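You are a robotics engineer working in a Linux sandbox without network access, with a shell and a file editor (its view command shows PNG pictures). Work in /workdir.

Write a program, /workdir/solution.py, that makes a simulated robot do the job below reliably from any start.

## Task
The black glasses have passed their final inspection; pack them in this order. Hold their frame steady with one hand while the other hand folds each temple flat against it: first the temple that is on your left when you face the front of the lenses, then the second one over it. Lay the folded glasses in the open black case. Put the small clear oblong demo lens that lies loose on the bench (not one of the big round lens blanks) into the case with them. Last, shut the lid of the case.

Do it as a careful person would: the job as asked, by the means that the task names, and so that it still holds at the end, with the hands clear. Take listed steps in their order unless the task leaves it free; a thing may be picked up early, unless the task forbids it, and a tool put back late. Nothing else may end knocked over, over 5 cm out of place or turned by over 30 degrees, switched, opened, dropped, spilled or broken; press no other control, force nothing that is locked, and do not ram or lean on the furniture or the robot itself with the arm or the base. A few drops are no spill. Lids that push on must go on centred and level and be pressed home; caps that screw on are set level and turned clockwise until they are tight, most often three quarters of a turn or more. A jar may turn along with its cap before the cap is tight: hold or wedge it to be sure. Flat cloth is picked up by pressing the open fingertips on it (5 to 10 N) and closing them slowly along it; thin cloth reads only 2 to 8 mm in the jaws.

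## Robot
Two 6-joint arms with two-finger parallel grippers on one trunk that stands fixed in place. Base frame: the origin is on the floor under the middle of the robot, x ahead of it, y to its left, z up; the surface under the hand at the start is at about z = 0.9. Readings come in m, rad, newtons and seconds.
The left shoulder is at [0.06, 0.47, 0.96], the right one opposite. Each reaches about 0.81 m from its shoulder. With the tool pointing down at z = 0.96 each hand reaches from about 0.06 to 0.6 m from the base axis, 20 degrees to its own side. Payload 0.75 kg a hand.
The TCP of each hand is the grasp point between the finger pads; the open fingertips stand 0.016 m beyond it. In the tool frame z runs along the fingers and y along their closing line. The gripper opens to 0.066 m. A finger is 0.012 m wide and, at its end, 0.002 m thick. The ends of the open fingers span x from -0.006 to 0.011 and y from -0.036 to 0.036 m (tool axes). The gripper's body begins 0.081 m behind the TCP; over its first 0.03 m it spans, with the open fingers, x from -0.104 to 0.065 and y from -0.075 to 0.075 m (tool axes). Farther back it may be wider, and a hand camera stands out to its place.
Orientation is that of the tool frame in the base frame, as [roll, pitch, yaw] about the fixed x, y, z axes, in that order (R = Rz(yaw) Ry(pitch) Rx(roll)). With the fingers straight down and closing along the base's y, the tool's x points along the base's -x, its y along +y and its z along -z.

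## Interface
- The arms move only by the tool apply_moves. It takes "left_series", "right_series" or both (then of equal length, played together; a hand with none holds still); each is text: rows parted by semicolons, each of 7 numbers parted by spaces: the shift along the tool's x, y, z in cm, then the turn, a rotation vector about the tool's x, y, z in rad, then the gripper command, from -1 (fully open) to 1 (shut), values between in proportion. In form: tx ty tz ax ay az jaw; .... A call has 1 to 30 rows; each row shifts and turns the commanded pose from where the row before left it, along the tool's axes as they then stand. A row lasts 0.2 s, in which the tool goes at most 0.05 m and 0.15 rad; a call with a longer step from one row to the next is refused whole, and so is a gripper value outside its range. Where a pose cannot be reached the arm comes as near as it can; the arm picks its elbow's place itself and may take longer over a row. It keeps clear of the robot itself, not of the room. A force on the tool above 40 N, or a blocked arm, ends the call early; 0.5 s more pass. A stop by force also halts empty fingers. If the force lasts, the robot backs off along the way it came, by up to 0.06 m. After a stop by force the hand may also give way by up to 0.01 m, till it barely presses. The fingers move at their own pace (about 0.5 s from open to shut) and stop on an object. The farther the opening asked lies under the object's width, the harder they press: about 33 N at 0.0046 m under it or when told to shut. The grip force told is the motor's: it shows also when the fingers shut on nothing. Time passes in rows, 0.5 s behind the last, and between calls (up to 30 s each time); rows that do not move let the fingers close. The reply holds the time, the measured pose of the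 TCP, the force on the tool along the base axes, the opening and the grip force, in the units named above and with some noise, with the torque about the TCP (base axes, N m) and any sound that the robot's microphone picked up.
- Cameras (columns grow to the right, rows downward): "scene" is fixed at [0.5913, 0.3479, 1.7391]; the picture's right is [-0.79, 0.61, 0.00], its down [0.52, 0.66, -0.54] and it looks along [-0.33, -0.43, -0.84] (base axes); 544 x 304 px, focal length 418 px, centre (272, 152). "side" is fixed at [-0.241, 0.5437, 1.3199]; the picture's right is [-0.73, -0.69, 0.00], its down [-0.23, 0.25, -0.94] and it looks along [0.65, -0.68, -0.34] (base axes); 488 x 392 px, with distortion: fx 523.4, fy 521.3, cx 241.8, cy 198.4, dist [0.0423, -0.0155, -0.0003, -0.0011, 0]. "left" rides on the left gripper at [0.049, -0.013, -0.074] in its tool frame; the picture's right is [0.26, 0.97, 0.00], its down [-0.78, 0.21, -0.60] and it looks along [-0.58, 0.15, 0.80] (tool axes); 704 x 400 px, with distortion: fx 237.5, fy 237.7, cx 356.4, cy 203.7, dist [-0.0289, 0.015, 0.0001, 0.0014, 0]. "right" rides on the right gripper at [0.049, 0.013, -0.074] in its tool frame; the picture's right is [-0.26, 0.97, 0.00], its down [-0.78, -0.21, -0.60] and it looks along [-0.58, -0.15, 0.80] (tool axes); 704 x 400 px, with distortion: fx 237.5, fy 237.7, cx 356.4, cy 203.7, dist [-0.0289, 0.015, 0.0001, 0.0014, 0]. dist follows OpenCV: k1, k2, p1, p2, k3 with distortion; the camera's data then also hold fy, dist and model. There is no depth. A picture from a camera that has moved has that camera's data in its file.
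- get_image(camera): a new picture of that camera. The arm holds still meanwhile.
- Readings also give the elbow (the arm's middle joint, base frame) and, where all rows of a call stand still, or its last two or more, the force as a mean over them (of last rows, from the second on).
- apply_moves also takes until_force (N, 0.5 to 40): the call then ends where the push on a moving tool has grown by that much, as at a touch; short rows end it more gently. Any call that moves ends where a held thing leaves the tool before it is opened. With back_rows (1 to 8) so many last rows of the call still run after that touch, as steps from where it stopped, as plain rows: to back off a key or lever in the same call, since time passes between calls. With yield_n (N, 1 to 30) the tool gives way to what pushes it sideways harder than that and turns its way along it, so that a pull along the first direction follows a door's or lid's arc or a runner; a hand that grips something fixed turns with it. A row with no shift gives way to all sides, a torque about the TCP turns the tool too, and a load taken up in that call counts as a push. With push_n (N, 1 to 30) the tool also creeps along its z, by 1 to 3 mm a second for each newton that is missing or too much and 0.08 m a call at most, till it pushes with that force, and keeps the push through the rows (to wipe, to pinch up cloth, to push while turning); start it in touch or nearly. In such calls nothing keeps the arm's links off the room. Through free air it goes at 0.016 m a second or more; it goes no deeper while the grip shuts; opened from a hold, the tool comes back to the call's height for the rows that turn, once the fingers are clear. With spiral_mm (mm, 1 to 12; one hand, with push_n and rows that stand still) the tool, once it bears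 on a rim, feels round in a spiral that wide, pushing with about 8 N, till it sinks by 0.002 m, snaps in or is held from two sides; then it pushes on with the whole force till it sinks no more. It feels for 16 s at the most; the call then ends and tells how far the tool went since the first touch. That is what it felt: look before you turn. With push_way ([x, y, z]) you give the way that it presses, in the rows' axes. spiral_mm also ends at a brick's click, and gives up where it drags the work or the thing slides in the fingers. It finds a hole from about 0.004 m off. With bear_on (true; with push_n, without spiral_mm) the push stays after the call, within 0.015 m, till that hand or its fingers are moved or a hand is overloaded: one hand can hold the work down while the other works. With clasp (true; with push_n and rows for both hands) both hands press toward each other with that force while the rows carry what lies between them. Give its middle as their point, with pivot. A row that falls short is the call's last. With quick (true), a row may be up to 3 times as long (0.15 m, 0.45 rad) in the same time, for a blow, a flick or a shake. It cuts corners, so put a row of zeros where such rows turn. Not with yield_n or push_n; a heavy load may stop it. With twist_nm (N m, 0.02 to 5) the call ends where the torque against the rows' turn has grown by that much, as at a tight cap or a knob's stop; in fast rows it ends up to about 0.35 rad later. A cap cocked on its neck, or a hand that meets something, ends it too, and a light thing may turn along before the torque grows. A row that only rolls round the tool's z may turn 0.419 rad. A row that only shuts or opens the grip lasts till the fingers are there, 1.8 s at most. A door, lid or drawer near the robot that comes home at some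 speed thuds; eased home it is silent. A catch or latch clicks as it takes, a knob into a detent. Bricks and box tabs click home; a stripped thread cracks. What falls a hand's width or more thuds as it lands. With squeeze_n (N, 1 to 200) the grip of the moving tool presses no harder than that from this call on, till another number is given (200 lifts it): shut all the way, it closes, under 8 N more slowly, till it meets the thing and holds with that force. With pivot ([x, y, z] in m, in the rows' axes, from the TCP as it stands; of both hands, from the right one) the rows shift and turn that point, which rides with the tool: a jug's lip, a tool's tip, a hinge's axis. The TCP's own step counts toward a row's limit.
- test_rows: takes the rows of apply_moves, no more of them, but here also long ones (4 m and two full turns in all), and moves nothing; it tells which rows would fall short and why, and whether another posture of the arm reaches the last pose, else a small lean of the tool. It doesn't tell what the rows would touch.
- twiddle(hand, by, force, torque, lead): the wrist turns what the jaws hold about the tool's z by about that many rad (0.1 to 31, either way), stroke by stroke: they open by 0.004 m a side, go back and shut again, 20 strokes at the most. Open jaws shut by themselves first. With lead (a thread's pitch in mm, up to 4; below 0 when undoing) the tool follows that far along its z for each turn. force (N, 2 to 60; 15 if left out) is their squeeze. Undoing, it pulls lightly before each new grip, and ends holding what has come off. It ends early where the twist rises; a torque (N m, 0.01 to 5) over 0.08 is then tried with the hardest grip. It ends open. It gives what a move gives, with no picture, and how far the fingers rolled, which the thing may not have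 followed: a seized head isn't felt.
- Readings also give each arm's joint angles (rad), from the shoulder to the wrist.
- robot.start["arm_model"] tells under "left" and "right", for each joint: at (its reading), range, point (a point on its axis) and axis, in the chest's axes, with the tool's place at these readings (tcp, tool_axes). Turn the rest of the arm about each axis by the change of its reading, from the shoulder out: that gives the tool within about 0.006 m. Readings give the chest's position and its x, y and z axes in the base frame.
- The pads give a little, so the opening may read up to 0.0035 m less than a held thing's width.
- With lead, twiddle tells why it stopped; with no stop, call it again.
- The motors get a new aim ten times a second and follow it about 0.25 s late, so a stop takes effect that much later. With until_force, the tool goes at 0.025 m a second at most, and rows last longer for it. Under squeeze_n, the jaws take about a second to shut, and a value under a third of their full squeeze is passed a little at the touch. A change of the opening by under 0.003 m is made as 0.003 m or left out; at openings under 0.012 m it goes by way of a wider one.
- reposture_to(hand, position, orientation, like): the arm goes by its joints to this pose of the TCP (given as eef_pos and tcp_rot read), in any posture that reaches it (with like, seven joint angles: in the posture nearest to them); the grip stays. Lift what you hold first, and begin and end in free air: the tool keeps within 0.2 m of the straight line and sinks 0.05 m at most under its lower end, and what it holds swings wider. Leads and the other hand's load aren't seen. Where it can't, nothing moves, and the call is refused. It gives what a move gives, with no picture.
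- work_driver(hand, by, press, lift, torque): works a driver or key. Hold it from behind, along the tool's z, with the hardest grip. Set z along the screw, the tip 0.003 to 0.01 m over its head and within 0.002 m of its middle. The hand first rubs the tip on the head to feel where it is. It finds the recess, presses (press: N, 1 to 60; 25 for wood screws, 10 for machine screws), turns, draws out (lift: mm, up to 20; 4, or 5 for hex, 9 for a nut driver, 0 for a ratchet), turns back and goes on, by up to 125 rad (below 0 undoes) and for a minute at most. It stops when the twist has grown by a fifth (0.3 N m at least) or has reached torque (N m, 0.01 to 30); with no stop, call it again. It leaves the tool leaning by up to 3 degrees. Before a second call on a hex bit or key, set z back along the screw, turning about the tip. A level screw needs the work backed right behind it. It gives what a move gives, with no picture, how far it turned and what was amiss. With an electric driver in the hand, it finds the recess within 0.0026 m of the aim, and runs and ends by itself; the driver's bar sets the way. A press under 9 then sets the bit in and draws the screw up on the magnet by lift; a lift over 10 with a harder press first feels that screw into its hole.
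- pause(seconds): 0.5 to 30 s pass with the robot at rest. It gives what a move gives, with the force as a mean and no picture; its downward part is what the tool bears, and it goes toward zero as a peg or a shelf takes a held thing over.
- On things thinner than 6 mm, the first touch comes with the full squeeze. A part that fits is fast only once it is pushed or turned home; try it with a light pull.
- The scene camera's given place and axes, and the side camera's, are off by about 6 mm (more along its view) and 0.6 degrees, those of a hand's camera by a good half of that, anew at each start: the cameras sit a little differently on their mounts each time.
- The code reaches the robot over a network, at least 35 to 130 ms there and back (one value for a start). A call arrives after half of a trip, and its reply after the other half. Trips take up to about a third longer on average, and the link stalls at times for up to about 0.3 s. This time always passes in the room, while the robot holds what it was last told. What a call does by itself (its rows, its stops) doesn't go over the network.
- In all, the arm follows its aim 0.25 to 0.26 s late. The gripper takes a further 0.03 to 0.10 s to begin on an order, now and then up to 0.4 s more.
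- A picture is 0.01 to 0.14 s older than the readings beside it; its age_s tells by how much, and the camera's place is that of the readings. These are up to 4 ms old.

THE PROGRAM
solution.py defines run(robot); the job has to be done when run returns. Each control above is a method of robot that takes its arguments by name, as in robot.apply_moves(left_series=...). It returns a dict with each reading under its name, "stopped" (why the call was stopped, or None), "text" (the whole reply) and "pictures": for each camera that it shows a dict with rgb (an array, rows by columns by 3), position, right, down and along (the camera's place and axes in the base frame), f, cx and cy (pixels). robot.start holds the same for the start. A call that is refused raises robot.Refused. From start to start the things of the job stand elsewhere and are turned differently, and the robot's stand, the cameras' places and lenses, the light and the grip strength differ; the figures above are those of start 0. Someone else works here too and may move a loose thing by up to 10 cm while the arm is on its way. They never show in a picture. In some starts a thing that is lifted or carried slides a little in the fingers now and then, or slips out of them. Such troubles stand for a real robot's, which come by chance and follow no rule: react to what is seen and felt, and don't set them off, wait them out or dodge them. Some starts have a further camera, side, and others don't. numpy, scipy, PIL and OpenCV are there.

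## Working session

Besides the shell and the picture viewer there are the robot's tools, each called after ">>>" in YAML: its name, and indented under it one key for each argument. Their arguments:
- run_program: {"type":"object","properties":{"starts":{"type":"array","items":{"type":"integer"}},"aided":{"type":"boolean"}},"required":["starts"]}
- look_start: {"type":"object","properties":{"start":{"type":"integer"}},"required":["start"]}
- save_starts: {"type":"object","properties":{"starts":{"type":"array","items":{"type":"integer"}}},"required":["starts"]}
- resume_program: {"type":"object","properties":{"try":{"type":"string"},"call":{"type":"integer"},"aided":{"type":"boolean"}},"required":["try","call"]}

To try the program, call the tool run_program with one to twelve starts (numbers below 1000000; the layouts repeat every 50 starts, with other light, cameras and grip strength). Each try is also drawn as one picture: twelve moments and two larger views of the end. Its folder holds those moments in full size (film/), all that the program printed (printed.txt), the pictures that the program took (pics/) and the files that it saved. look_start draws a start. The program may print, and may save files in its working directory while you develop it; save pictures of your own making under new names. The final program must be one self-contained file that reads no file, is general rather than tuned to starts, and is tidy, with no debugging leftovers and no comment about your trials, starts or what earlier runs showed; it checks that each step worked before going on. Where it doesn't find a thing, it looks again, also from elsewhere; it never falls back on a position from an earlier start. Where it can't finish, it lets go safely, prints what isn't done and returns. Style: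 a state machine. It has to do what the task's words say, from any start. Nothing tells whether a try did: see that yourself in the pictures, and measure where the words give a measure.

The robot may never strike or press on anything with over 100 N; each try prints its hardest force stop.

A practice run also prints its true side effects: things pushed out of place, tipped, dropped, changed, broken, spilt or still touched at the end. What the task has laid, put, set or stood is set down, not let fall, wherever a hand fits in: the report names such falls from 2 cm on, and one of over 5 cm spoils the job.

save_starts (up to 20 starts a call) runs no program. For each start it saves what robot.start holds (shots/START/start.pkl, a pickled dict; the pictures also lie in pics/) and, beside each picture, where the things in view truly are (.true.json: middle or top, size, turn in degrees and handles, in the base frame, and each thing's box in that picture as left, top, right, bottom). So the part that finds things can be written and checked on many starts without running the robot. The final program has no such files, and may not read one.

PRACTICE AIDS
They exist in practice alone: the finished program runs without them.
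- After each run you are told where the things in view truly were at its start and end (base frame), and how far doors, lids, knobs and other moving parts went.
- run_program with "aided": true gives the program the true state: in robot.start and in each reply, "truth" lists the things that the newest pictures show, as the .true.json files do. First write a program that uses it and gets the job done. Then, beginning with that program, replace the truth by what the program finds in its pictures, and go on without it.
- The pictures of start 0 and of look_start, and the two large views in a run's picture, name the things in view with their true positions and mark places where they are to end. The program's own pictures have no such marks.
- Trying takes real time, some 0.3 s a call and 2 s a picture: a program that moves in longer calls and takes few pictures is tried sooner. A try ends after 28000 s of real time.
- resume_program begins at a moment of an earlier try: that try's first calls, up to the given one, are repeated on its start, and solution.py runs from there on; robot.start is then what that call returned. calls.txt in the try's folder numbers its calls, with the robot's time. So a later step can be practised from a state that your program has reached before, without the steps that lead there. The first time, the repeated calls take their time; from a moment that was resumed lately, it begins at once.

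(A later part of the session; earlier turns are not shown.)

>>> run_program:
  starts: [51,57,58,59,61,62,63,65,66,67]
  aided: true

```text
start 51: the program ran to its end; ended at 348 s after 206 calls; force stops 0; side effects: none; picture: runs/029_start51/film.png
truly, at the start (base frame, m): glasses middle [0.39, -0.067, 0.918], turned -120.0 degrees; left temple middle [0.487, -0.042, 0.907], turned to 0.0 degrees (shut 0.0, open 89.0); right temple middle [0.417, -0.163, 0.907], turned to 0.0 degrees (shut 0.0, open 89.0); black glasses case top [0.469, 0.257, 0.903], turned 142.0 degrees; demo lens middle [0.471, -0.276, 0.902], turned -161.0 degrees; glasses case middle [0.468, 0.256, 0.915], turned 142.0 degrees; black case lid middle [0.422, 0.196, 0.946], turned to 138.0 degrees (shut 0.0, open 138.0); spray button middle [0.67, 0.114, 0.982], slid to -0.0 (shut 0.0, open 0.005)
truly, at the end (base frame, m): glasses middle [0.479, 0.271, 0.921], turned 142.0 degrees; left temple middle [0.474, 0.262, 0.91], turned to 89.0 degrees (shut 0.0, open 89.0); right temple middle [0.468, 0.261, 0.91], turned to 85.2 degrees (shut 0.0, open 89.0); black glasses case top [0.474, 0.263, 0.903], turned 143.0 degrees; demo lens middle [0.464, 0.25, 0.911], turned 143.0 degrees; glasses case middle [0.473, 0.262, 0.915], turned 143.0 degrees; black case lid middle [0.474, 0.263, 0.944], turned to 0.2 degrees (shut 0.0, open 138.0); lens cloth middle [0.462, -0.575, 0.901], its own corners [[0.45, -0.501, 0.903], [0.398, -0.615, 0.902], [0.473, -0.647, 0.903], [0.522, -0.534, 0.9]], 97% lying open; order card middle [0.641, -0.467, 1.148], turned -89.0 degrees; used lens block middle [0.534, -0.605, 0.904], turned -90.0 degrees
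truly, parts that move: left temple turns from 0 (shut) to 89 (open) degrees: 0 at the start, 0 to 89 on the way, 89 at the end; right temple turns from 0 (shut) to 89 (open) degrees: 0 at the start, 0 to 85.2 on the way, 85.2 at the end; black case lid turns from 0 (shut) to 138 (open) degrees: 138 at the start, 0.2 to 138 on the way, 0.2 at the end; spray button slides from 0 (shut) to 5 (open) mm: -0 at the start, -0 to -0 on the way, -0 at the end; pliers handle turns from 0 (shut) to 30 (open) degrees: 0 at the start, 0 to 0 on the way, 0 at the end; edger window slides from 0 (shut) to 200 (open) mm: -0 at the start, -0 to -0 on the way, -0 at the end
FOLD_FIRST: the free hand cannot reach the temple
TAKE_LENS: lost track of the demo lens: not seen in place
The glasses and the lens are packed.

start 57: the program ran to its end; ended at 320 s after 177 calls; force stops 0; side effects: none; picture: runs/029_start57/film.png
truly, at the start (base frame, m): glasses middle [0.32, -0.087, 0.918], turned -46.0 degrees; left temple middle [0.322, 0.013, 0.907], turned to 0.0 degrees (shut 0.0, open 89.0); right temple middle [0.42, -0.088, 0.907], turned to 0.0 degrees (shut 0.0, open 89.0); black glasses case top [0.442, 0.153, 0.903], turned -171.0 degrees; demo lens middle [0.366, -0.296, 0.902], turned -163.0 degrees; glasses case middle [0.442, 0.151, 0.915], turned -171.0 degrees; black case lid middle [0.454, 0.077, 0.946], turned to 138.0 degrees (shut 0.0, open 138.0); spray button middle [0.57, 0.014, 0.982], slid to -0.0 (shut 0.0, open 0.005); lens spray middle [0.57, 0.014, 0.938], turned -90.0 degrees; lens envelope middle [0.548, -0.078, 0.9], turned -92.0 degrees; lens envelope middle [0.547, -0.17, 0.9], turned -92.0 degrees; lid middle [0.656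, -0.05, 1.037], turned -82.0 degrees; precision screwdriver middle [0.609, -0.028, 0.904], turned -29.0 degrees; rinse bottle middle [0.656, -0.05, 0.97], turned -82.0 degrees
truly, at the end (base frame, m): glasses middle [0.443, 0.138, 0.921], turned 8.0 degrees; left temple middle [0.439, 0.148, 0.91], turned to 89.0 degrees (shut 0.0, open 89.0); right temple middle [0.443, 0.154, 0.91], turned to 84.7 degrees (shut 0.0, open 89.0); black glasses case top [0.443, 0.152, 0.903], turned -172.0 degrees; demo lens middle [0.44, 0.165, 0.911], turned 13.0 degrees; glasses case middle [0.443, 0.151, 0.915], turned -172.0 degrees; black case lid middle [0.443, 0.151, 0.944], turned to 0.2 degrees (shut 0.0, open 138.0); order card middle [0.541, -0.567, 1.148], turned -89.0 degrees; lens cloth middle [0.362, -0.675, 0.901], its own corners [[0.35, -0.601, 0.903], [0.298, -0.715, 0.902], [0.373, -0.747, 0.903], [0.422, -0.634, 0.9]], 97% lying open; lens envelope middle [0.547, -0.17, 0.9], turned -92.0 degrees; used lens block middle [0.434, -0.705, 0.904], turned -90.0 degrees; edger window middle [0.621, 0.547, 1.207], slid to -0.0 (shut 0.0, open 0.2); backing strip middle [0.634, -0.296, 0.9], turned -94.0 degrees
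truly, parts that move: left temple turns from 0 (shut) to 89 (open) degrees: 0 at the start, 0 to 89 on the way, 89 at the end; right temple turns from 0 (shut) to 89 (open) degrees: 0 at the start, 0 to 85.2 on the way, 84.7 at the end; black case lid turns from 0 (shut) to 138 (open) degrees: 138 at the start, 0.2 to 138 on the way, 0.2 at the end; spray button slides from 0 (shut) to 5 (open) mm: -0 at the start, -0 to -0 on the way, -0 at the end; pliers handle turns from 0 (shut) to 30 (open) degrees: 0 at the start, 0 to 0 on the way, 0 at the end; edger window slides from 0 (shut) to 200 (open) mm: -0 at the start, -0 to -0 on the way, -0 at the end
The glasses and the lens are packed.

start 58: the program ran to its end; ended at 368 s after 202 calls; force stops 0; side effects: none; picture: runs/029_start58/film.png
truly, at the start (base frame, m): glasses middle [0.331, -0.002, 0.918], turned -102.0 degrees; left temple middle [0.415, 0.051, 0.907], turned to 0.0 degrees (shut 0.0, open 89.0); right temple middle [0.386, -0.085, 0.907], turned to 0.0 degrees (shut 0.0, open 89.0); black glasses case top [0.389, 0.248, 0.903], turned 169.0 degrees; demo lens middle [0.383, -0.188, 0.902], turned -50.0 degrees; glasses case middle [0.389, 0.246, 0.915], turned 169.0 degrees; black case lid middle [0.374, 0.172, 0.946], turned to 138.0 degrees (shut 0.0, open 138.0); order card middle [0.541, -0.467, 1.148], turned -89.0 degrees; lens cloth middle [0.362, -0.575, 0.901], its own corners [[0.35, -0.501, 0.903], [0.298, -0.615, 0.902], [0.373, -0.647, 0.903], [0.423, -0.534, 0.9]], 97% lying open; used lens block middle [0.434, -0.605, 0.904], turned -90.0 degrees; spray button middle [0.57, 0.114, 0.982], slid to -0.0 (shut 0.0, open 0.005); lens spray middle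 [0.57, 0.114, 0.938], turned -90.0 degrees; lens envelope middle [0.548, 0.022, 0.9], turned -92.0 degrees; lid middle [0.656, 0.05, 1.037], turned -82.0 degrees; precision screwdriver middle [0.609, 0.072, 0.904], turned -29.0 degrees
truly, at the end (base frame, m): glasses middle [0.398, 0.262, 0.921], turned 170.0 degrees; left temple middle [0.398, 0.252, 0.91], turned to 89.0 degrees (shut 0.0, open 89.0); right temple middle [0.393, 0.248, 0.91], turned to 85.2 degrees (shut 0.0, open 89.0); black glasses case top [0.391, 0.252, 0.903], turned 168.0 degrees; demo lens middle [0.388, 0.237, 0.911], turned -8.0 degrees; glasses case middle [0.391, 0.251, 0.915], turned 168.0 degrees; black case lid middle [0.391, 0.251, 0.944], turned to 0.2 degrees (shut 0.0, open 138.0); lens cloth middle [0.362, -0.575, 0.901], its own corners [[0.35, -0.501, 0.903], [0.298, -0.615, 0.902], [0.373, -0.647, 0.903], [0.423, -0.534, 0.9]], 97% lying open; order card middle [0.541, -0.467, 1.148], turned -89.0 degrees; paper towel middle [0.467, 0.641, 0.902], its own corners [[0.383, 0.753, 0.904], [0.374, 0.535, 0.901], [0.55, 0.527, 0.9], [0.56, 0.746, 0.9]], 100% lying open; spray button middle [0.57, 0.114, 0.982], slid to -0.0 (shut 0.0, open 0.005); lens spray middle [0.57, 0.114, 0.938], turned -90.0 degrees
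truly, parts that move: left temple turns from 0 (shut) to 89 (open) degrees: 0 at the start, 0 to 89 on the way, 89 at the end; right temple turns from 0 (shut) to 89 (open) degrees: 0 at the start, 0 to 85.3 on the way, 85.2 at the end; black case lid turns from 0 (shut) to 138 (open) degrees: 138 at the start, 0.2 to 138 on the way, 0.2 at the end; spray button slides from 0 (shut) to 5 (open) mm: -0 at the start, -0 to -0 on the way, -0 at the end; pliers handle turns from 0 (shut) to 30 (open) degrees: 0 at the start, 0 to 0 on the way, 0 at the end; edger window slides from 0 (shut) to 200 (open) mm: -0 at the start, -0 to -0 on the way, -0 at the end
FOLD_SECOND: the temple does not lie flat
FOLD_SECOND: a move was cut short: stopped in row 15 (right hand): the arm was blocked; the commanded pose is now the measured one
FOLD_SECOND: a move was cut short: None
The glasses and the lens are packed.

start 59: the program ran to its end; ended at 370 s after 207 calls; force stops 0; side effects: none; picture: runs/029_start59/film.png
truly, at the start (base frame, m): glasses middle [0.321, -0.02, 0.918], turned -77.0 degrees; left temple middle [0.375, 0.064, 0.907], turned to 0.0 degrees (shut 0.0, open 89.0); right temple middle [0.406, -0.073, 0.907], turned to 0.0 degrees (shut 0.0, open 89.0); black glasses case top [0.431, 0.261, 0.903], turned 68.0 degrees; demo lens middle [0.428, -0.222, 0.902], turned -41.0 degrees; glasses case middle [0.43, 0.262, 0.915], turned 68.0 degrees; black case lid middle [0.359, 0.29, 0.946], turned to 138.0 degrees (shut 0.0, open 138.0); lens cloth middle [0.412, -0.525, 0.901], its own corners [[0.4, -0.451, 0.903], [0.348, -0.565, 0.902], [0.423, -0.597, 0.903], [0.473, -0.484, 0.9]], 97% lying open; order card middle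 [0.591, -0.417, 1.148], turned -89.0 degrees; used lens block middle [0.484, -0.555, 0.904], turned -90.0 degrees; spray button middle [0.62, 0.164, 0.982], slid to -0.0 (shut 0.0, open 0.005); lens spray middle [0.62, 0.164, 0.938], turned -90.0 degrees; lens envelope middle [0.598, 0.072, 0.9], turned -92.0 degrees; lid middle [0.706, 0.1, 1.037], turned -82.0 degrees; lens envelope middle [0.597, -0.02, 0.9], turned -91.0 degrees; precision screwdriver middle [0.659, 0.122, 0.904], turned -29.0 degrees
truly, at the end (base frame, m): glasses middle [0.457, 0.253, 0.921], turned 68.0 degrees; left temple middle [0.447, 0.255, 0.91], turned to 89.0 degrees (shut 0.0, open 89.0); right temple middle [0.444, 0.261, 0.91], turned to 85.1 degrees (shut 0.0, open 89.0); black glasses case top [0.448, 0.252, 0.903], turned 69.0 degrees; demo lens middle [0.431, 0.26, 0.911], turned 69.0 degrees; glasses case middle [0.447, 0.253, 0.915], turned 69.0 degrees; black case lid middle [0.447, 0.253, 0.944], turned to 0.2 degrees (shut 0.0, open 138.0); lens cloth middle [0.412, -0.525, 0.901], its own corners [[0.4, -0.451, 0.903], [0.348, -0.565, 0.902], [0.423, -0.597, 0.903], [0.473, -0.484, 0.9]], 97% lying open; used lens block middle [0.484, -0.555, 0.904], turned -90.0 degrees; order card middle [0.591, -0.417, 1.148], turned -89.0 degrees; spray button middle [0.62, 0.164, 0.982], slid to -0.0 (shut 0.0, open 0.005)
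truly, parts that move: left temple turns from 0 (shut) to 89 (open) degrees: 0 at the start, 0 to 89 on the way, 89 at the end; right temple turns from 0 (shut) to 89 (open) degrees: 0 at the start, 0 to 85.2 on the way, 85.1 at the end; black case lid turns from 0 (shut) to 138 (open) degrees: 138 at the start, 0.2 to 138 on the way, 0.2 at the end; spray button slides from 0 (shut) to 5 (open) mm: -0 at the start, -0 to -0 on the way, -0 at the end; pliers handle turns from 0 (shut) to 30 (open) degrees: 0 at the start, 0 to 0 on the way, 0 at the end; edger window slides from 0 (shut) to 200 (open) mm: -0 at the start, -0 to -0 on the way, -0 at the end
TAKE_LENS: the grip has missed: the fingers stopped 0 mm apart
TAKE_LENS: lost track of the demo lens: seen elsewhere
The glasses and the lens are packed.

start 61: the program ran to its end; ended at 532 s after 281 calls; force stops 0; side effects: none; picture: runs/029_start61/film.png
truly, at the start (base frame, m): glasses middle [0.424, -0.037, 0.918], turned -95.0 degrees; left temple middle [0.501, 0.026, 0.907], turned to 0.0 degrees (shut 0.0, open 89.0); right temple middle [0.488, -0.113, 0.907], turned to 0.0 degrees (shut 0.0, open 89.0); black glasses case top [0.507, 0.305, 0.903], turned -8.0 degrees; demo lens middle [0.532, -0.277, 0.902], turned -110.0 degrees; glasses case middle [0.507, 0.307, 0.915], turned -8.0 degrees; black case lid middle [0.518, 0.382, 0.946], turned to 138.0 degrees (shut 0.0, open 138.0); lens cloth middle [0.462, -0.575, 0.901], its own corners [[0.45, -0.501, 0.903], [0.398, -0.615, 0.902], [0.473, -0.647, 0.903], [0.523, -0.534, 0.9]], 97% lying open; order card middle [0.641, -0.467, 1.148], turned -89.0 degrees; used lens block middle [0.534, -0.605, 0.904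], turned -90.0 degrees; spray button middle [0.67, 0.114, 0.982], slid to -0.0 (shut 0.0, open 0.005)
truly, at the end (base frame, m): glasses middle [0.507, 0.316, 0.921], turned 173.0 degrees; left temple middle [0.508, 0.305, 0.91], turned to 89.0 degrees (shut 0.0, open 89.0); right temple middle [0.503, 0.301, 0.91], turned to 85.2 degrees (shut 0.0, open 89.0); black glasses case top [0.51, 0.306, 0.903], turned -7.0 degrees; demo lens middle [0.508, 0.292, 0.912], turned 177.0 degrees; glasses case middle [0.51, 0.307, 0.915], turned -7.0 degrees; black case lid middle [0.51, 0.307, 0.944], turned to 0.2 degrees (shut 0.0, open 138.0); lens cloth middle [0.462, -0.575, 0.901], its own corners [[0.45, -0.501, 0.903], [0.398, -0.615, 0.902], [0.473, -0.647, 0.903], [0.523, -0.534, 0.9]], 97% lying open; order card middle [0.641, -0.467, 1.148], turned -89.0 degrees; used lens block middle [0.534, -0.605, 0.904], turned -90.0 degrees
truly, parts that move: left temple turns from 0 (shut) to 89 (open) degrees: 0 at the start, 0 to 89 on the way, 89 at the end; right temple turns from 0 (shut) to 89 (open) degrees: 0 at the start, 0 to 85.2 on the way, 85.2 at the end; black case lid turns from 0 (shut) to 138 (open) degrees: 138 at the start, 0.2 to 138 on the way, 0.2 at the end; spray button slides from 0 (shut) to 5 (open) mm: -0 at the start, -0 to -0 on the way, -0 at the end; pliers handle turns from 0 (shut) to 30 (open) degrees: 0 at the start, 0 to 0 on the way, 0 at the end; edger window slides from 0 (shut) to 200 (open) mm: -0 at the start, -0 to -0 on the way, -0 at the end
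TAKE_LENS: the grip has missed: the fingers stopped 0 mm apart
TAKE_LENS: there is no clear way to take the demo lens
TAKE_LENS: lost track of the demo lens: seen elsewhere
TAKE_LENS: the grip has missed: the fingers stopped 0 mm apart
TAKE_LENS: lost track of the demo lens: seen elsewhere
TAKE_LENS: the grip has missed: the fingers stopped 0 mm apart
TAKE_LENS: lost track of the demo lens: seen elsewhere
The glasses and the lens are packed.

start 62: the program ran to its end; ended at 314 s after 174 calls; force stops 0; side effects: none; picture: runs/029_start62/film.png
truly, at the start (base frame, m): glasses middle [0.316, -0.021, 0.918], turned -98.0 degrees; left temple middle [0.397, 0.038, 0.907], turned to 0.0 degrees (shut 0.0, open 89.0); right temple middle [0.376, -0.101, 0.907], turned to 0.0 degrees (shut 0.0, open 89.0); black glasses case top [0.368, 0.175, 0.903], turned 147.0 degrees; demo lens middle [0.392, -0.151, 0.902], turned -174.0 degrees; glasses case middle [0.367, 0.174, 0.915], turned 147.0 degrees; black case lid middle [0.326, 0.11, 0.946], turned to 138.0 degrees (shut 0.0, open 138.0); order card middle [0.541, -0.517, 1.148], turned -89.0 degrees; lens cloth middle [0.362, -0.625, 0.901], its own corners [[0.35, -0.551, 0.903], [0.298, -0.665, 0.902], [0.373, -0.697, 0.903], [0.423, -0.584, 0.9]], 97% lying open; used lens block middle [0.434, -0.655, 0.904], turned -90.0 degrees; spray button middle [0.57, 0.064, 0.982], slid to -0.0 (shut 0.0, open 0.005); lens spray middle [0.57, 0.064, 0.938], turned -90.0 degrees; lens envelope middle [0.548, -0.028, 0.9], turned -92.0 degrees; lid middle [0.656, 0.0, 1.037], turned -82.0 degrees
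truly, at the end (base frame, m): glasses middle [0.378, 0.189, 0.921], turned 147.0 degrees; left temple middle [0.373, 0.179, 0.91], turned to 89.0 degrees (shut 0.0, open 89.0); right temple middle [0.367, 0.178, 0.91], turned to 85.2 degrees (shut 0.0, open 89.0); black glasses case top [0.373, 0.182, 0.903], turned 147.0 degrees; demo lens middle [0.362, 0.168, 0.911], turned -31.0 degrees; glasses case middle [0.372, 0.181, 0.915], turned 147.0 degrees; black case lid middle [0.372, 0.181, 0.944], turned to 0.2 degrees (shut 0.0, open 138.0); lens cloth middle [0.362, -0.625, 0.901], its own corners [[0.35, -0.551, 0.903], [0.298, -0.665, 0.902], [0.373, -0.697, 0.903], [0.423, -0.584, 0.9]], 97% lying open; order card middle [0.541, -0.517, 1.148], turned -89.0 degrees; paper towel middle [0.467, 0.591, 0.902], its own corners [[0.383, 0.703, 0.904], [0.374, 0.485, 0.901], [0.55, 0.477, 0.9], [0.56, 0.696, 0.9]], 100% lying open; used lens block middle [0.434, -0.655, 0.904], turned -90.0 degrees; lens envelope middle [0.547, -0.12, 0.9], turned -91.0 degrees
truly, parts that move: left temple turns from 0 (shut) to 89 (open) degrees: 0 at the start, 0 to 89 on the way, 89 at the end; right temple turns from 0 (shut) to 89 (open) degrees: 0 at the start, 0 to 85.2 on the way, 85.2 at the end; black case lid turns from 0 (shut) to 138 (open) degrees: 138 at the start, 0.2 to 138 on the way, 0.2 at the end; spray button slides from 0 (shut) to 5 (open) mm: -0 at the start, -0 to -0 on the way, -0 at the end; pliers handle turns from 0 (shut) to 30 (open) degrees: 0 at the start, 0 to 0 on the way, 0 at the end
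The glasses and the lens are packed.

start 63: the program ran to its end; ended at 342 s after 188 calls; force stops 0; side effects: none; picture: runs/029_start63/film.png
truly, at the start (base frame, m): glasses middle [0.291, -0.03, 0.918], turned -105.0 degrees; left temple middle [0.378, 0.018, 0.907], turned to 0.0 degrees (shut 0.0, open 89.0); right temple middle [0.341, -0.116, 0.907], turned to 0.0 degrees (shut 0.0, open 89.0); black glasses case top [0.44, 0.222, 0.903], turned -137.0 degrees; demo lens middle [0.38, -0.287, 0.902], turned 13.0 degrees; glasses case middle [0.441, 0.221, 0.915], turned -137.0 degrees; black case lid middle [0.493, 0.166, 0.946], turned to 138.0 degrees (shut 0.0, open 138.0); order card middle [0.541, -0.467, 1.148], turned -89.0 degrees; lens cloth middle [0.362, -0.575, 0.901], its own corners [[0.35, -0.501, 0.903], [0.298, -0.615, 0.902], [0.373, -0.647, 0.903], [0.423, -0.534, 0.9]], 97% lying open; used lens block middle [0.434, -0.605, 0.904], turned -90.0 degrees; spray button middle [0.57, 0.114, 0.982], slid to -0.0 (shut 0.0, open 0.005); lens spray middle [0.57, 0.114, 0.938], turned -90.0 degrees; lens envelope middle [0.548, 0.022, 0.9], turned -92.0 degrees; lid middle [0.656, 0.05, 1.037], turned -82.0 degrees; precision screwdriver middle [0.609, 0.072, 0.904], turned -29.0 degrees; rinse bottle middle [0.656, 0.05, 0.97], turned -82.0 degrees
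truly, at the end (base frame, m): glasses middle [0.42, 0.239, 0.921], turned -138.0 degrees; left temple middle [0.428, 0.233, 0.91], turned to 89.0 degrees (shut 0.0, open 89.0); right temple middle [0.428, 0.227, 0.91], turned to 85.2 degrees (shut 0.0, open 89.0); black glasses case top [0.429, 0.236, 0.903], turned -137.0 degrees; demo lens middle [0.441, 0.222, 0.911], turned 43.0 degrees; glasses case middle [0.43, 0.235, 0.915], turned -137.0 degrees; black case lid middle [0.429, 0.235, 0.944], turned to -0.0 degrees (shut 0.0, open 138.0); lens cloth middle [0.362, -0.575, 0.901], its own corners [[0.35, -0.501, 0.903], [0.298, -0.615, 0.902], [0.373, -0.647, 0.903], [0.423, -0.534, 0.9]], 97% lying open; order card middle [0.541, -0.467, 1.148], turned -89.0 degrees; spray button middle [0.57, 0.114, 0.982], slid to -0.0 (shut 0.0, open 0.005); lens spray middle [0.57, 0.114, 0.938], turned -90.0 degrees
truly, parts that move: left temple turns from 0 (shut) to 89 (open) degrees: 0 at the start, 0 to 89 on the way, 89 at the end; right temple turns from 0 (shut) to 89 (open) degrees: 0 at the start, 0 to 85.2 on the way, 85.2 at the end; black case lid turns from 0 (shut) to 138 (open) degrees: 138 at the start, -0 to 138 on the way, -0 at the end; spray button slides from 0 (shut) to 5 (open) mm: -0 at the start, -0 to -0 on the way, -0 at the end; pliers handle turns from 0 (shut) to 30 (open) degrees: 0 at the start, 0 to 0 on the way, 0 at the end
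FOLD_FIRST: the free hand cannot reach the temple
SET_DOWN: a move was cut short: stopped in row 4 (right hand): the held thing left the tool; the commanded pose is now the measured one
RECOVER: lost track of the demo lens: slipped out of the fingers
RAISE_LID: lost track of the case: not seen in place
The glasses and the lens are packed.

start 65: the program ran to its end; ended at 363 s after 191 calls; force stops 0; side effects: none; picture: runs/029_start65/film.png
truly, at the start (base frame, m): glasses middle [0.492, -0.064, 0.918], turned 107.0 degrees; left temple middle [0.444, -0.151, 0.907], turned to 0.0 degrees (shut 0.0, open 89.0); right temple middle [0.404, -0.017, 0.907], turned to 0.0 degrees (shut 0.0, open 89.0); black glasses case top [0.507, 0.21, 0.903], turned -92.0 degrees; demo lens middle [0.414, -0.197, 0.902], turned 173.0 degrees; glasses case middle [0.509, 0.21, 0.915], turned -92.0 degrees; black case lid middle [0.584, 0.208, 0.946], turned to 138.0 degrees (shut 0.0, open 138.0); order card middle [0.591, -0.517, 1.148], turned -89.0 degrees; lens cloth middle [0.412, -0.625, 0.901], its own corners [[0.4, -0.551, 0.903], [0.348, -0.665, 0.902], [0.423, -0.697, 0.903], [0.473, -0.584, 0.9]], 97% lying open; used lens block middle [0.484, -0.655, 0.904], turned -90.0 degrees; spray button middle [0.62, 0.064, 0.982], slid to -0.0 (shut 0.0, open 0.005); lens spray middle [0.62, 0.064, 0.938], turned -90.0 degrees; lens envelope middle [0.598, -0.028, 0.9], turned -92.0 degrees
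truly, at the end (base frame, m): glasses middle [0.526, 0.202, 0.921], turned 87.0 degrees; left temple middle [0.516, 0.201, 0.91], turned to 89.0 degrees (shut 0.0, open 89.0); right temple middle [0.512, 0.205, 0.91], turned to 85.2 degrees (shut 0.0, open 89.0); black glasses case top [0.514, 0.21, 0.903], turned -94.0 degrees; demo lens middle [0.501, 0.211, 0.911], turned -91.0 degrees; glasses case middle [0.516, 0.21, 0.915], turned -94.0 degrees; black case lid middle [0.515, 0.21, 0.944], turned to 0.2 degrees (shut 0.0, open 138.0); lens cloth middle [0.412, -0.625, 0.901], its own corners [[0.4, -0.551, 0.903], [0.348, -0.665, 0.902], [0.423, -0.697, 0.903], [0.473, -0.584, 0.9]], 97% lying open; order card middle [0.591, -0.517, 1.148], turned -89.0 degrees; used lens block middle [0.484, -0.655, 0.904], turned -90.0 degrees
truly, parts that move: left temple turns from 0 (shut) to 89 (open) degrees: 0 at the start, 0 to 89 on the way, 89 at the end; right temple turns from 0 (shut) to 89 (open) degrees: 0 at the start, 0 to 85.2 on the way, 85.2 at the end; black case lid turns from 0 (shut) to 138 (open) degrees: 138 at the start, 0.2 to 138 on the way, 0.2 at the end; spray button slides from 0 (shut) to 5 (open) mm: -0 at the start, -0 to -0 on the way, -0 at the end; pliers handle turns from 0 (shut) to 30 (open) degrees: 0 at the start, 0 to 0 on the way, 0 at the end
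The glasses and the lens are packed.

start 66: the program ran to its end; ended at 346 s after 182 calls; force stops 0; side effects: none; picture: runs/029_start66/film.png
truly, at the start (base frame, m): glasses middle [0.374, -0.041, 0.918], turned -109.0 degrees; left temple middle [0.464, 0.001, 0.907], turned to 0.0 degrees (shut 0.0, open 89.0); right temple middle [0.418, -0.131, 0.907], turned to 0.0 degrees (shut 0.0, open 89.0); black glasses case top [0.507, 0.262, 0.903], turned -62.0 degrees; demo lens middle [0.451, -0.222, 0.902], turned 30.0 degrees; glasses case middle [0.508, 0.263, 0.915], turned -62.0 degrees; black case lid middle [0.575, 0.299, 0.946], turned to 138.0 degrees (shut 0.0, open 138.0); order card middle [0.591, -0.517, 1.148], turned -89.0 degrees; lens cloth middle [0.412, -0.625, 0.901], its own corners [[0.4, -0.551, 0.903], [0.348, -0.665, 0.902], [0.423, -0.697, 0.903], [0.473, -0.584, 0.9]], 97% lying open; used lens block middle [0.484, -0.655, 0.904], turned -90.0 degrees; spray button middle [0.62, 0.064, 0.982], slid to -0.0 (shut 0.0, open 0.005); lens spray middle [0.62, 0.064, 0.938], turned -90.0 degrees; lens envelope middle [0.598, -0.028, 0.9], turned -92.0 degrees
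truly, at the end (base frame, m): glasses middle [0.502, 0.258, 0.921], turned -62.0 degrees; left temple middle [0.511, 0.264, 0.91], turned to 89.0 degrees (shut 0.0, open 89.0); right temple middle [0.517, 0.263, 0.91], turned to 85.2 degrees (shut 0.0, open 89.0); black glasses case top [0.511, 0.261, 0.903], turned -60.0 degrees; demo lens middle [0.526, 0.272, 0.911], turned 120.0 degrees; glasses case middle [0.512, 0.262, 0.915], turned -60.0 degrees; black case lid middle [0.511, 0.262, 0.944], turned to 0.2 degrees (shut 0.0, open 138.0); lens cloth middle [0.412, -0.625, 0.901], its own corners [[0.4, -0.551, 0.903], [0.348, -0.665, 0.902], [0.423, -0.697, 0.903], [0.473, -0.584, 0.9]], 97% lying open; order card middle [0.591, -0.517, 1.148], turned -89.0 degrees; paper towel middle [0.517, 0.591, 0.902], its own corners [[0.433, 0.703, 0.904], [0.424, 0.485, 0.901], [0.6, 0.477, 0.9], [0.61, 0.696, 0.9]], 100% lying open
truly, parts that move: left temple turns from 0 (shut) to 89 (open) degrees: 0 at the start, 0 to 89 on the way, 89 at the end; right temple turns from 0 (shut) to 89 (open) degrees: 0 at the start, 0 to 85.2 on the way, 85.2 at the end; black case lid turns from 0 (shut) to 138 (open) degrees: 138 at the start, 0.2 to 138 on the way, 0.2 at the end; spray button slides from 0 (shut) to 5 (open) mm: -0 at the start, -0 to -0 on the way, -0 at the end; pliers handle turns from 0 (shut) to 30 (open) degrees: 0 at the start, 0 to 0 on the way, 0 at the end; edger window slides from 0 (shut) to 200 (open) mm: -0 at the start, -0 to -0 on the way, -0 at the end
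The glasses and the lens are packed.

start 67: the program ran to its end; ended at 304 s after 165 calls; force stops 1, the hardest at 40 N; side effects: none; picture: runs/029_start67/film.png
truly, at the start (base frame, m): glasses middle [0.438, -0.128, 0.918], turned 127.0 degrees; left temple middle [0.423, -0.227, 0.907], turned to 0.0 degrees (shut 0.0, open 89.0); right temple middle [0.339, -0.114, 0.907], turned to 0.0 degrees (shut 0.0, open 89.0); black glasses case top [0.369, 0.095, 0.903], turned -1.0 degrees; demo lens middle [0.37, -0.327, 0.902], turned 53.0 degrees; glasses case middle [0.369, 0.097, 0.915], turned -1.0 degrees; black case lid middle [0.371, 0.172, 0.946], turned to 138.0 degrees (shut 0.0, open 138.0); spray button middle [0.57, 0.014, 0.982], slid to -0.0 (shut 0.0, open 0.005); lens envelope middle [0.547, -0.17, 0.9], turned -92.0 degrees; lens spray middle [0.57, 0.014, 0.938], turned -90.0 degrees; lens envelope middle [0.548, -0.078, 0.9], turned -92.0 degrees; lid middle [0.656, -0.05, 1.037], turned -82.0 degrees; order card middle [0.541, -0.567, 1.148], turned -89.0 degrees; precision screwdriver middle [0.609, -0.028, 0.904], turned -29.0 degrees; backing strip middle [0.634, -0.296, 0.9], turned -94.0 degrees; pliers handle middle [0.639, -0.295, 0.905], turned to 0.0 degrees (shut 0.0, open 30.0)
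truly, at the end (base frame, m): glasses middle [0.376, 0.106, 0.921], turned -180.0 degrees; left temple middle [0.378, 0.095, 0.91], turned to 89.0 degrees (shut 0.0, open 89.0); right temple middle [0.374, 0.091, 0.91], turned to 85.2 degrees (shut 0.0, open 89.0); black glasses case top [0.371, 0.09, 0.903], turned -1.0 degrees; demo lens middle [0.372, 0.077, 0.91], turned -177.0 degrees; glasses case middle [0.371, 0.091, 0.915], turned -1.0 degrees; black case lid middle [0.371, 0.091, 0.944], turned to 0.2 degrees (shut 0.0, open 138.0); paper towel middle [0.467, 0.54, 0.902], its own corners [[0.383, 0.653, 0.904], [0.374, 0.435, 0.901], [0.551, 0.427, 0.9], [0.56, 0.646, 0.9]], 100% lying open; order card middle [0.541, -0.567, 1.148], turned -89.0 degrees; lens cloth middle [0.362, -0.675, 0.901], its own corners [[0.35, -0.601, 0.903], [0.298, -0.715, 0.902], [0.373, -0.747, 0.903], [0.422, -0.634, 0.9]], 97% lying open; lens envelope middle [0.547, -0.17, 0.9], turned -92.0 degrees; edger window middle [0.621, 0.547, 1.207], slid to -0.0 (shut 0.0, open 0.2); backing strip middle [0.634, -0.296, 0.9], turned -94.0 degrees
truly, parts that move: left temple turns from 0 (shut) to 89 (open) degrees: 0 at the start, 0 to 89 on the way, 89 at the end; right temple turns from 0 (shut) to 89 (open) degrees: 0 at the start, 0 to 85.2 on the way, 85.2 at the end; black case lid turns from 0 (shut) to 138 (open) degrees: 138 at the start, 0.2 to 138 on the way, 0.2 at the end; spray button slides from 0 (shut) to 5 (open) mm: -0 at the start, -0 to -0 on the way, -0 at the end; pliers handle turns from 0 (shut) to 30 (open) degrees: 0 at the start, 0 to 0 on the way, 0 at the end; edger window slides from 0 (shut) to 200 (open) mm: -0 at the start, -0 to -0 on the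 way, -0 at the end
TAKE_LENS: a move was cut short: stopped in row 1 (right hand): the force on the tool passed its limit at 40 N (the readings are from after the stop); the commanded pose is now the measured one
The glasses and the lens are packed.
```

```bash
cd /workdir/dev; ls; ls parts; wc -l parts/*; ls /workdir; cat tr.sh; cat sum.sh
```

```text
V0.pkl
V3.pkl
V8.pkl
apex.py
ba.py
cal.py
common.py
ed.py
errfit.py
fit_case.py
fit_case2.py
fit_gl.py
fit_lens.py
fitg.py
gl0.npy
gl8.npy
gp.npy
grip.py
hull.py
kin.py
lagfit.py
lib.py
m.png
m2.png
mk.sh
ortho_case.py
parts
parts_v0
parts_v1
parts_v2
parts_v3
parts_v4
probe1.py
probe2.py
probe3.py
probe4.py
probe5.py
probe6.py
probe_common.py
room.py
room0.pkl
sheet.py
spy.py
station.py
station2.py
sum.sh
survey_design.py
t_c.py
t_calls.py
t_dbg.py
t_fall.py
t_fit.py
t_fold.py
t_force.py
t_grips.py
t_in.py
t_lensrank.py
t_lid.py
t_lidreach.py
t_map.py
t_pack.py
t_plan.py
t_real.py
t_search.py
t_slide.py
t_slide2.py
t_slide3.py
t_slide_data.py
t_survey.py
t_survey2.py
t_survey3.py
t_temple.py
t_temple_data.py
t_tip.py
t_x.py
tr.sh
vol.py
x_brisk.py
x_lens.py
x_lid.py
p1_geometry.py
p2_arm.py
p3_camera.py
p4_room.py
p5_things.py
p6_planner.py
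p7_skills.py
p8_job.py
  127 parts/p1_geometry.py
  246 parts/p2_arm.py
  185 parts/p3_camera.py
   82 parts/p4_room.py
  401 parts/p5_things.py
  461 parts/p6_planner.py
  360 parts/p7_skills.py
  201 parts/p8_job.py
 2063 total
__pycache__
dev
pics
runs
shots
solution.py
start0
#!/bin/bash
# tr.sh run from to [width]
awk -v a=${2:-0} -v b=${3:-9999} '$1>=a && $1<=b' /workdir/runs/$1/trace.txt | sed -E 's/ +/ /g; s/\[ /[/g; s/ \]/]/g; s/\.0 / /g; s/\. / /g; s/ang \[\] //' | cut -c1-${4:-170}
#!/bin/bash
# sum.sh RUNPREFIX : end state of each try from the truth in its trace
cd /workdir/runs; for r in $1*; do python3 - $r <<'P'
import sys,pickle,numpy as np
r=sys.argv[1];L=pickle.load(open(r+'/log.pkl','rb'));T=L['log'][-1][4];S={t['name']:t for t in L['start'].get('truth',[])}
c=np.array(T['glasses case']['centre']);d=lambda n:np.linalg.norm(np.array(T[n]['centre'])[:2]-c[:2])*1e3
print(r,'calls',len(L['log']),'gl %.0f lens %.0f'%(d('glasses'),d('demo lens')),'temples',T['left temple']['now'],T['right temple']['now'],'lid',T['black case lid']['now'],'case moved %.0f turned %.0f'%(np.linalg.norm(c-S['glasses case']['centre'])*1e3,(T['glasses case']['yaw']-S['glasses case']['yaw']+180)%360-180))
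P
done
```

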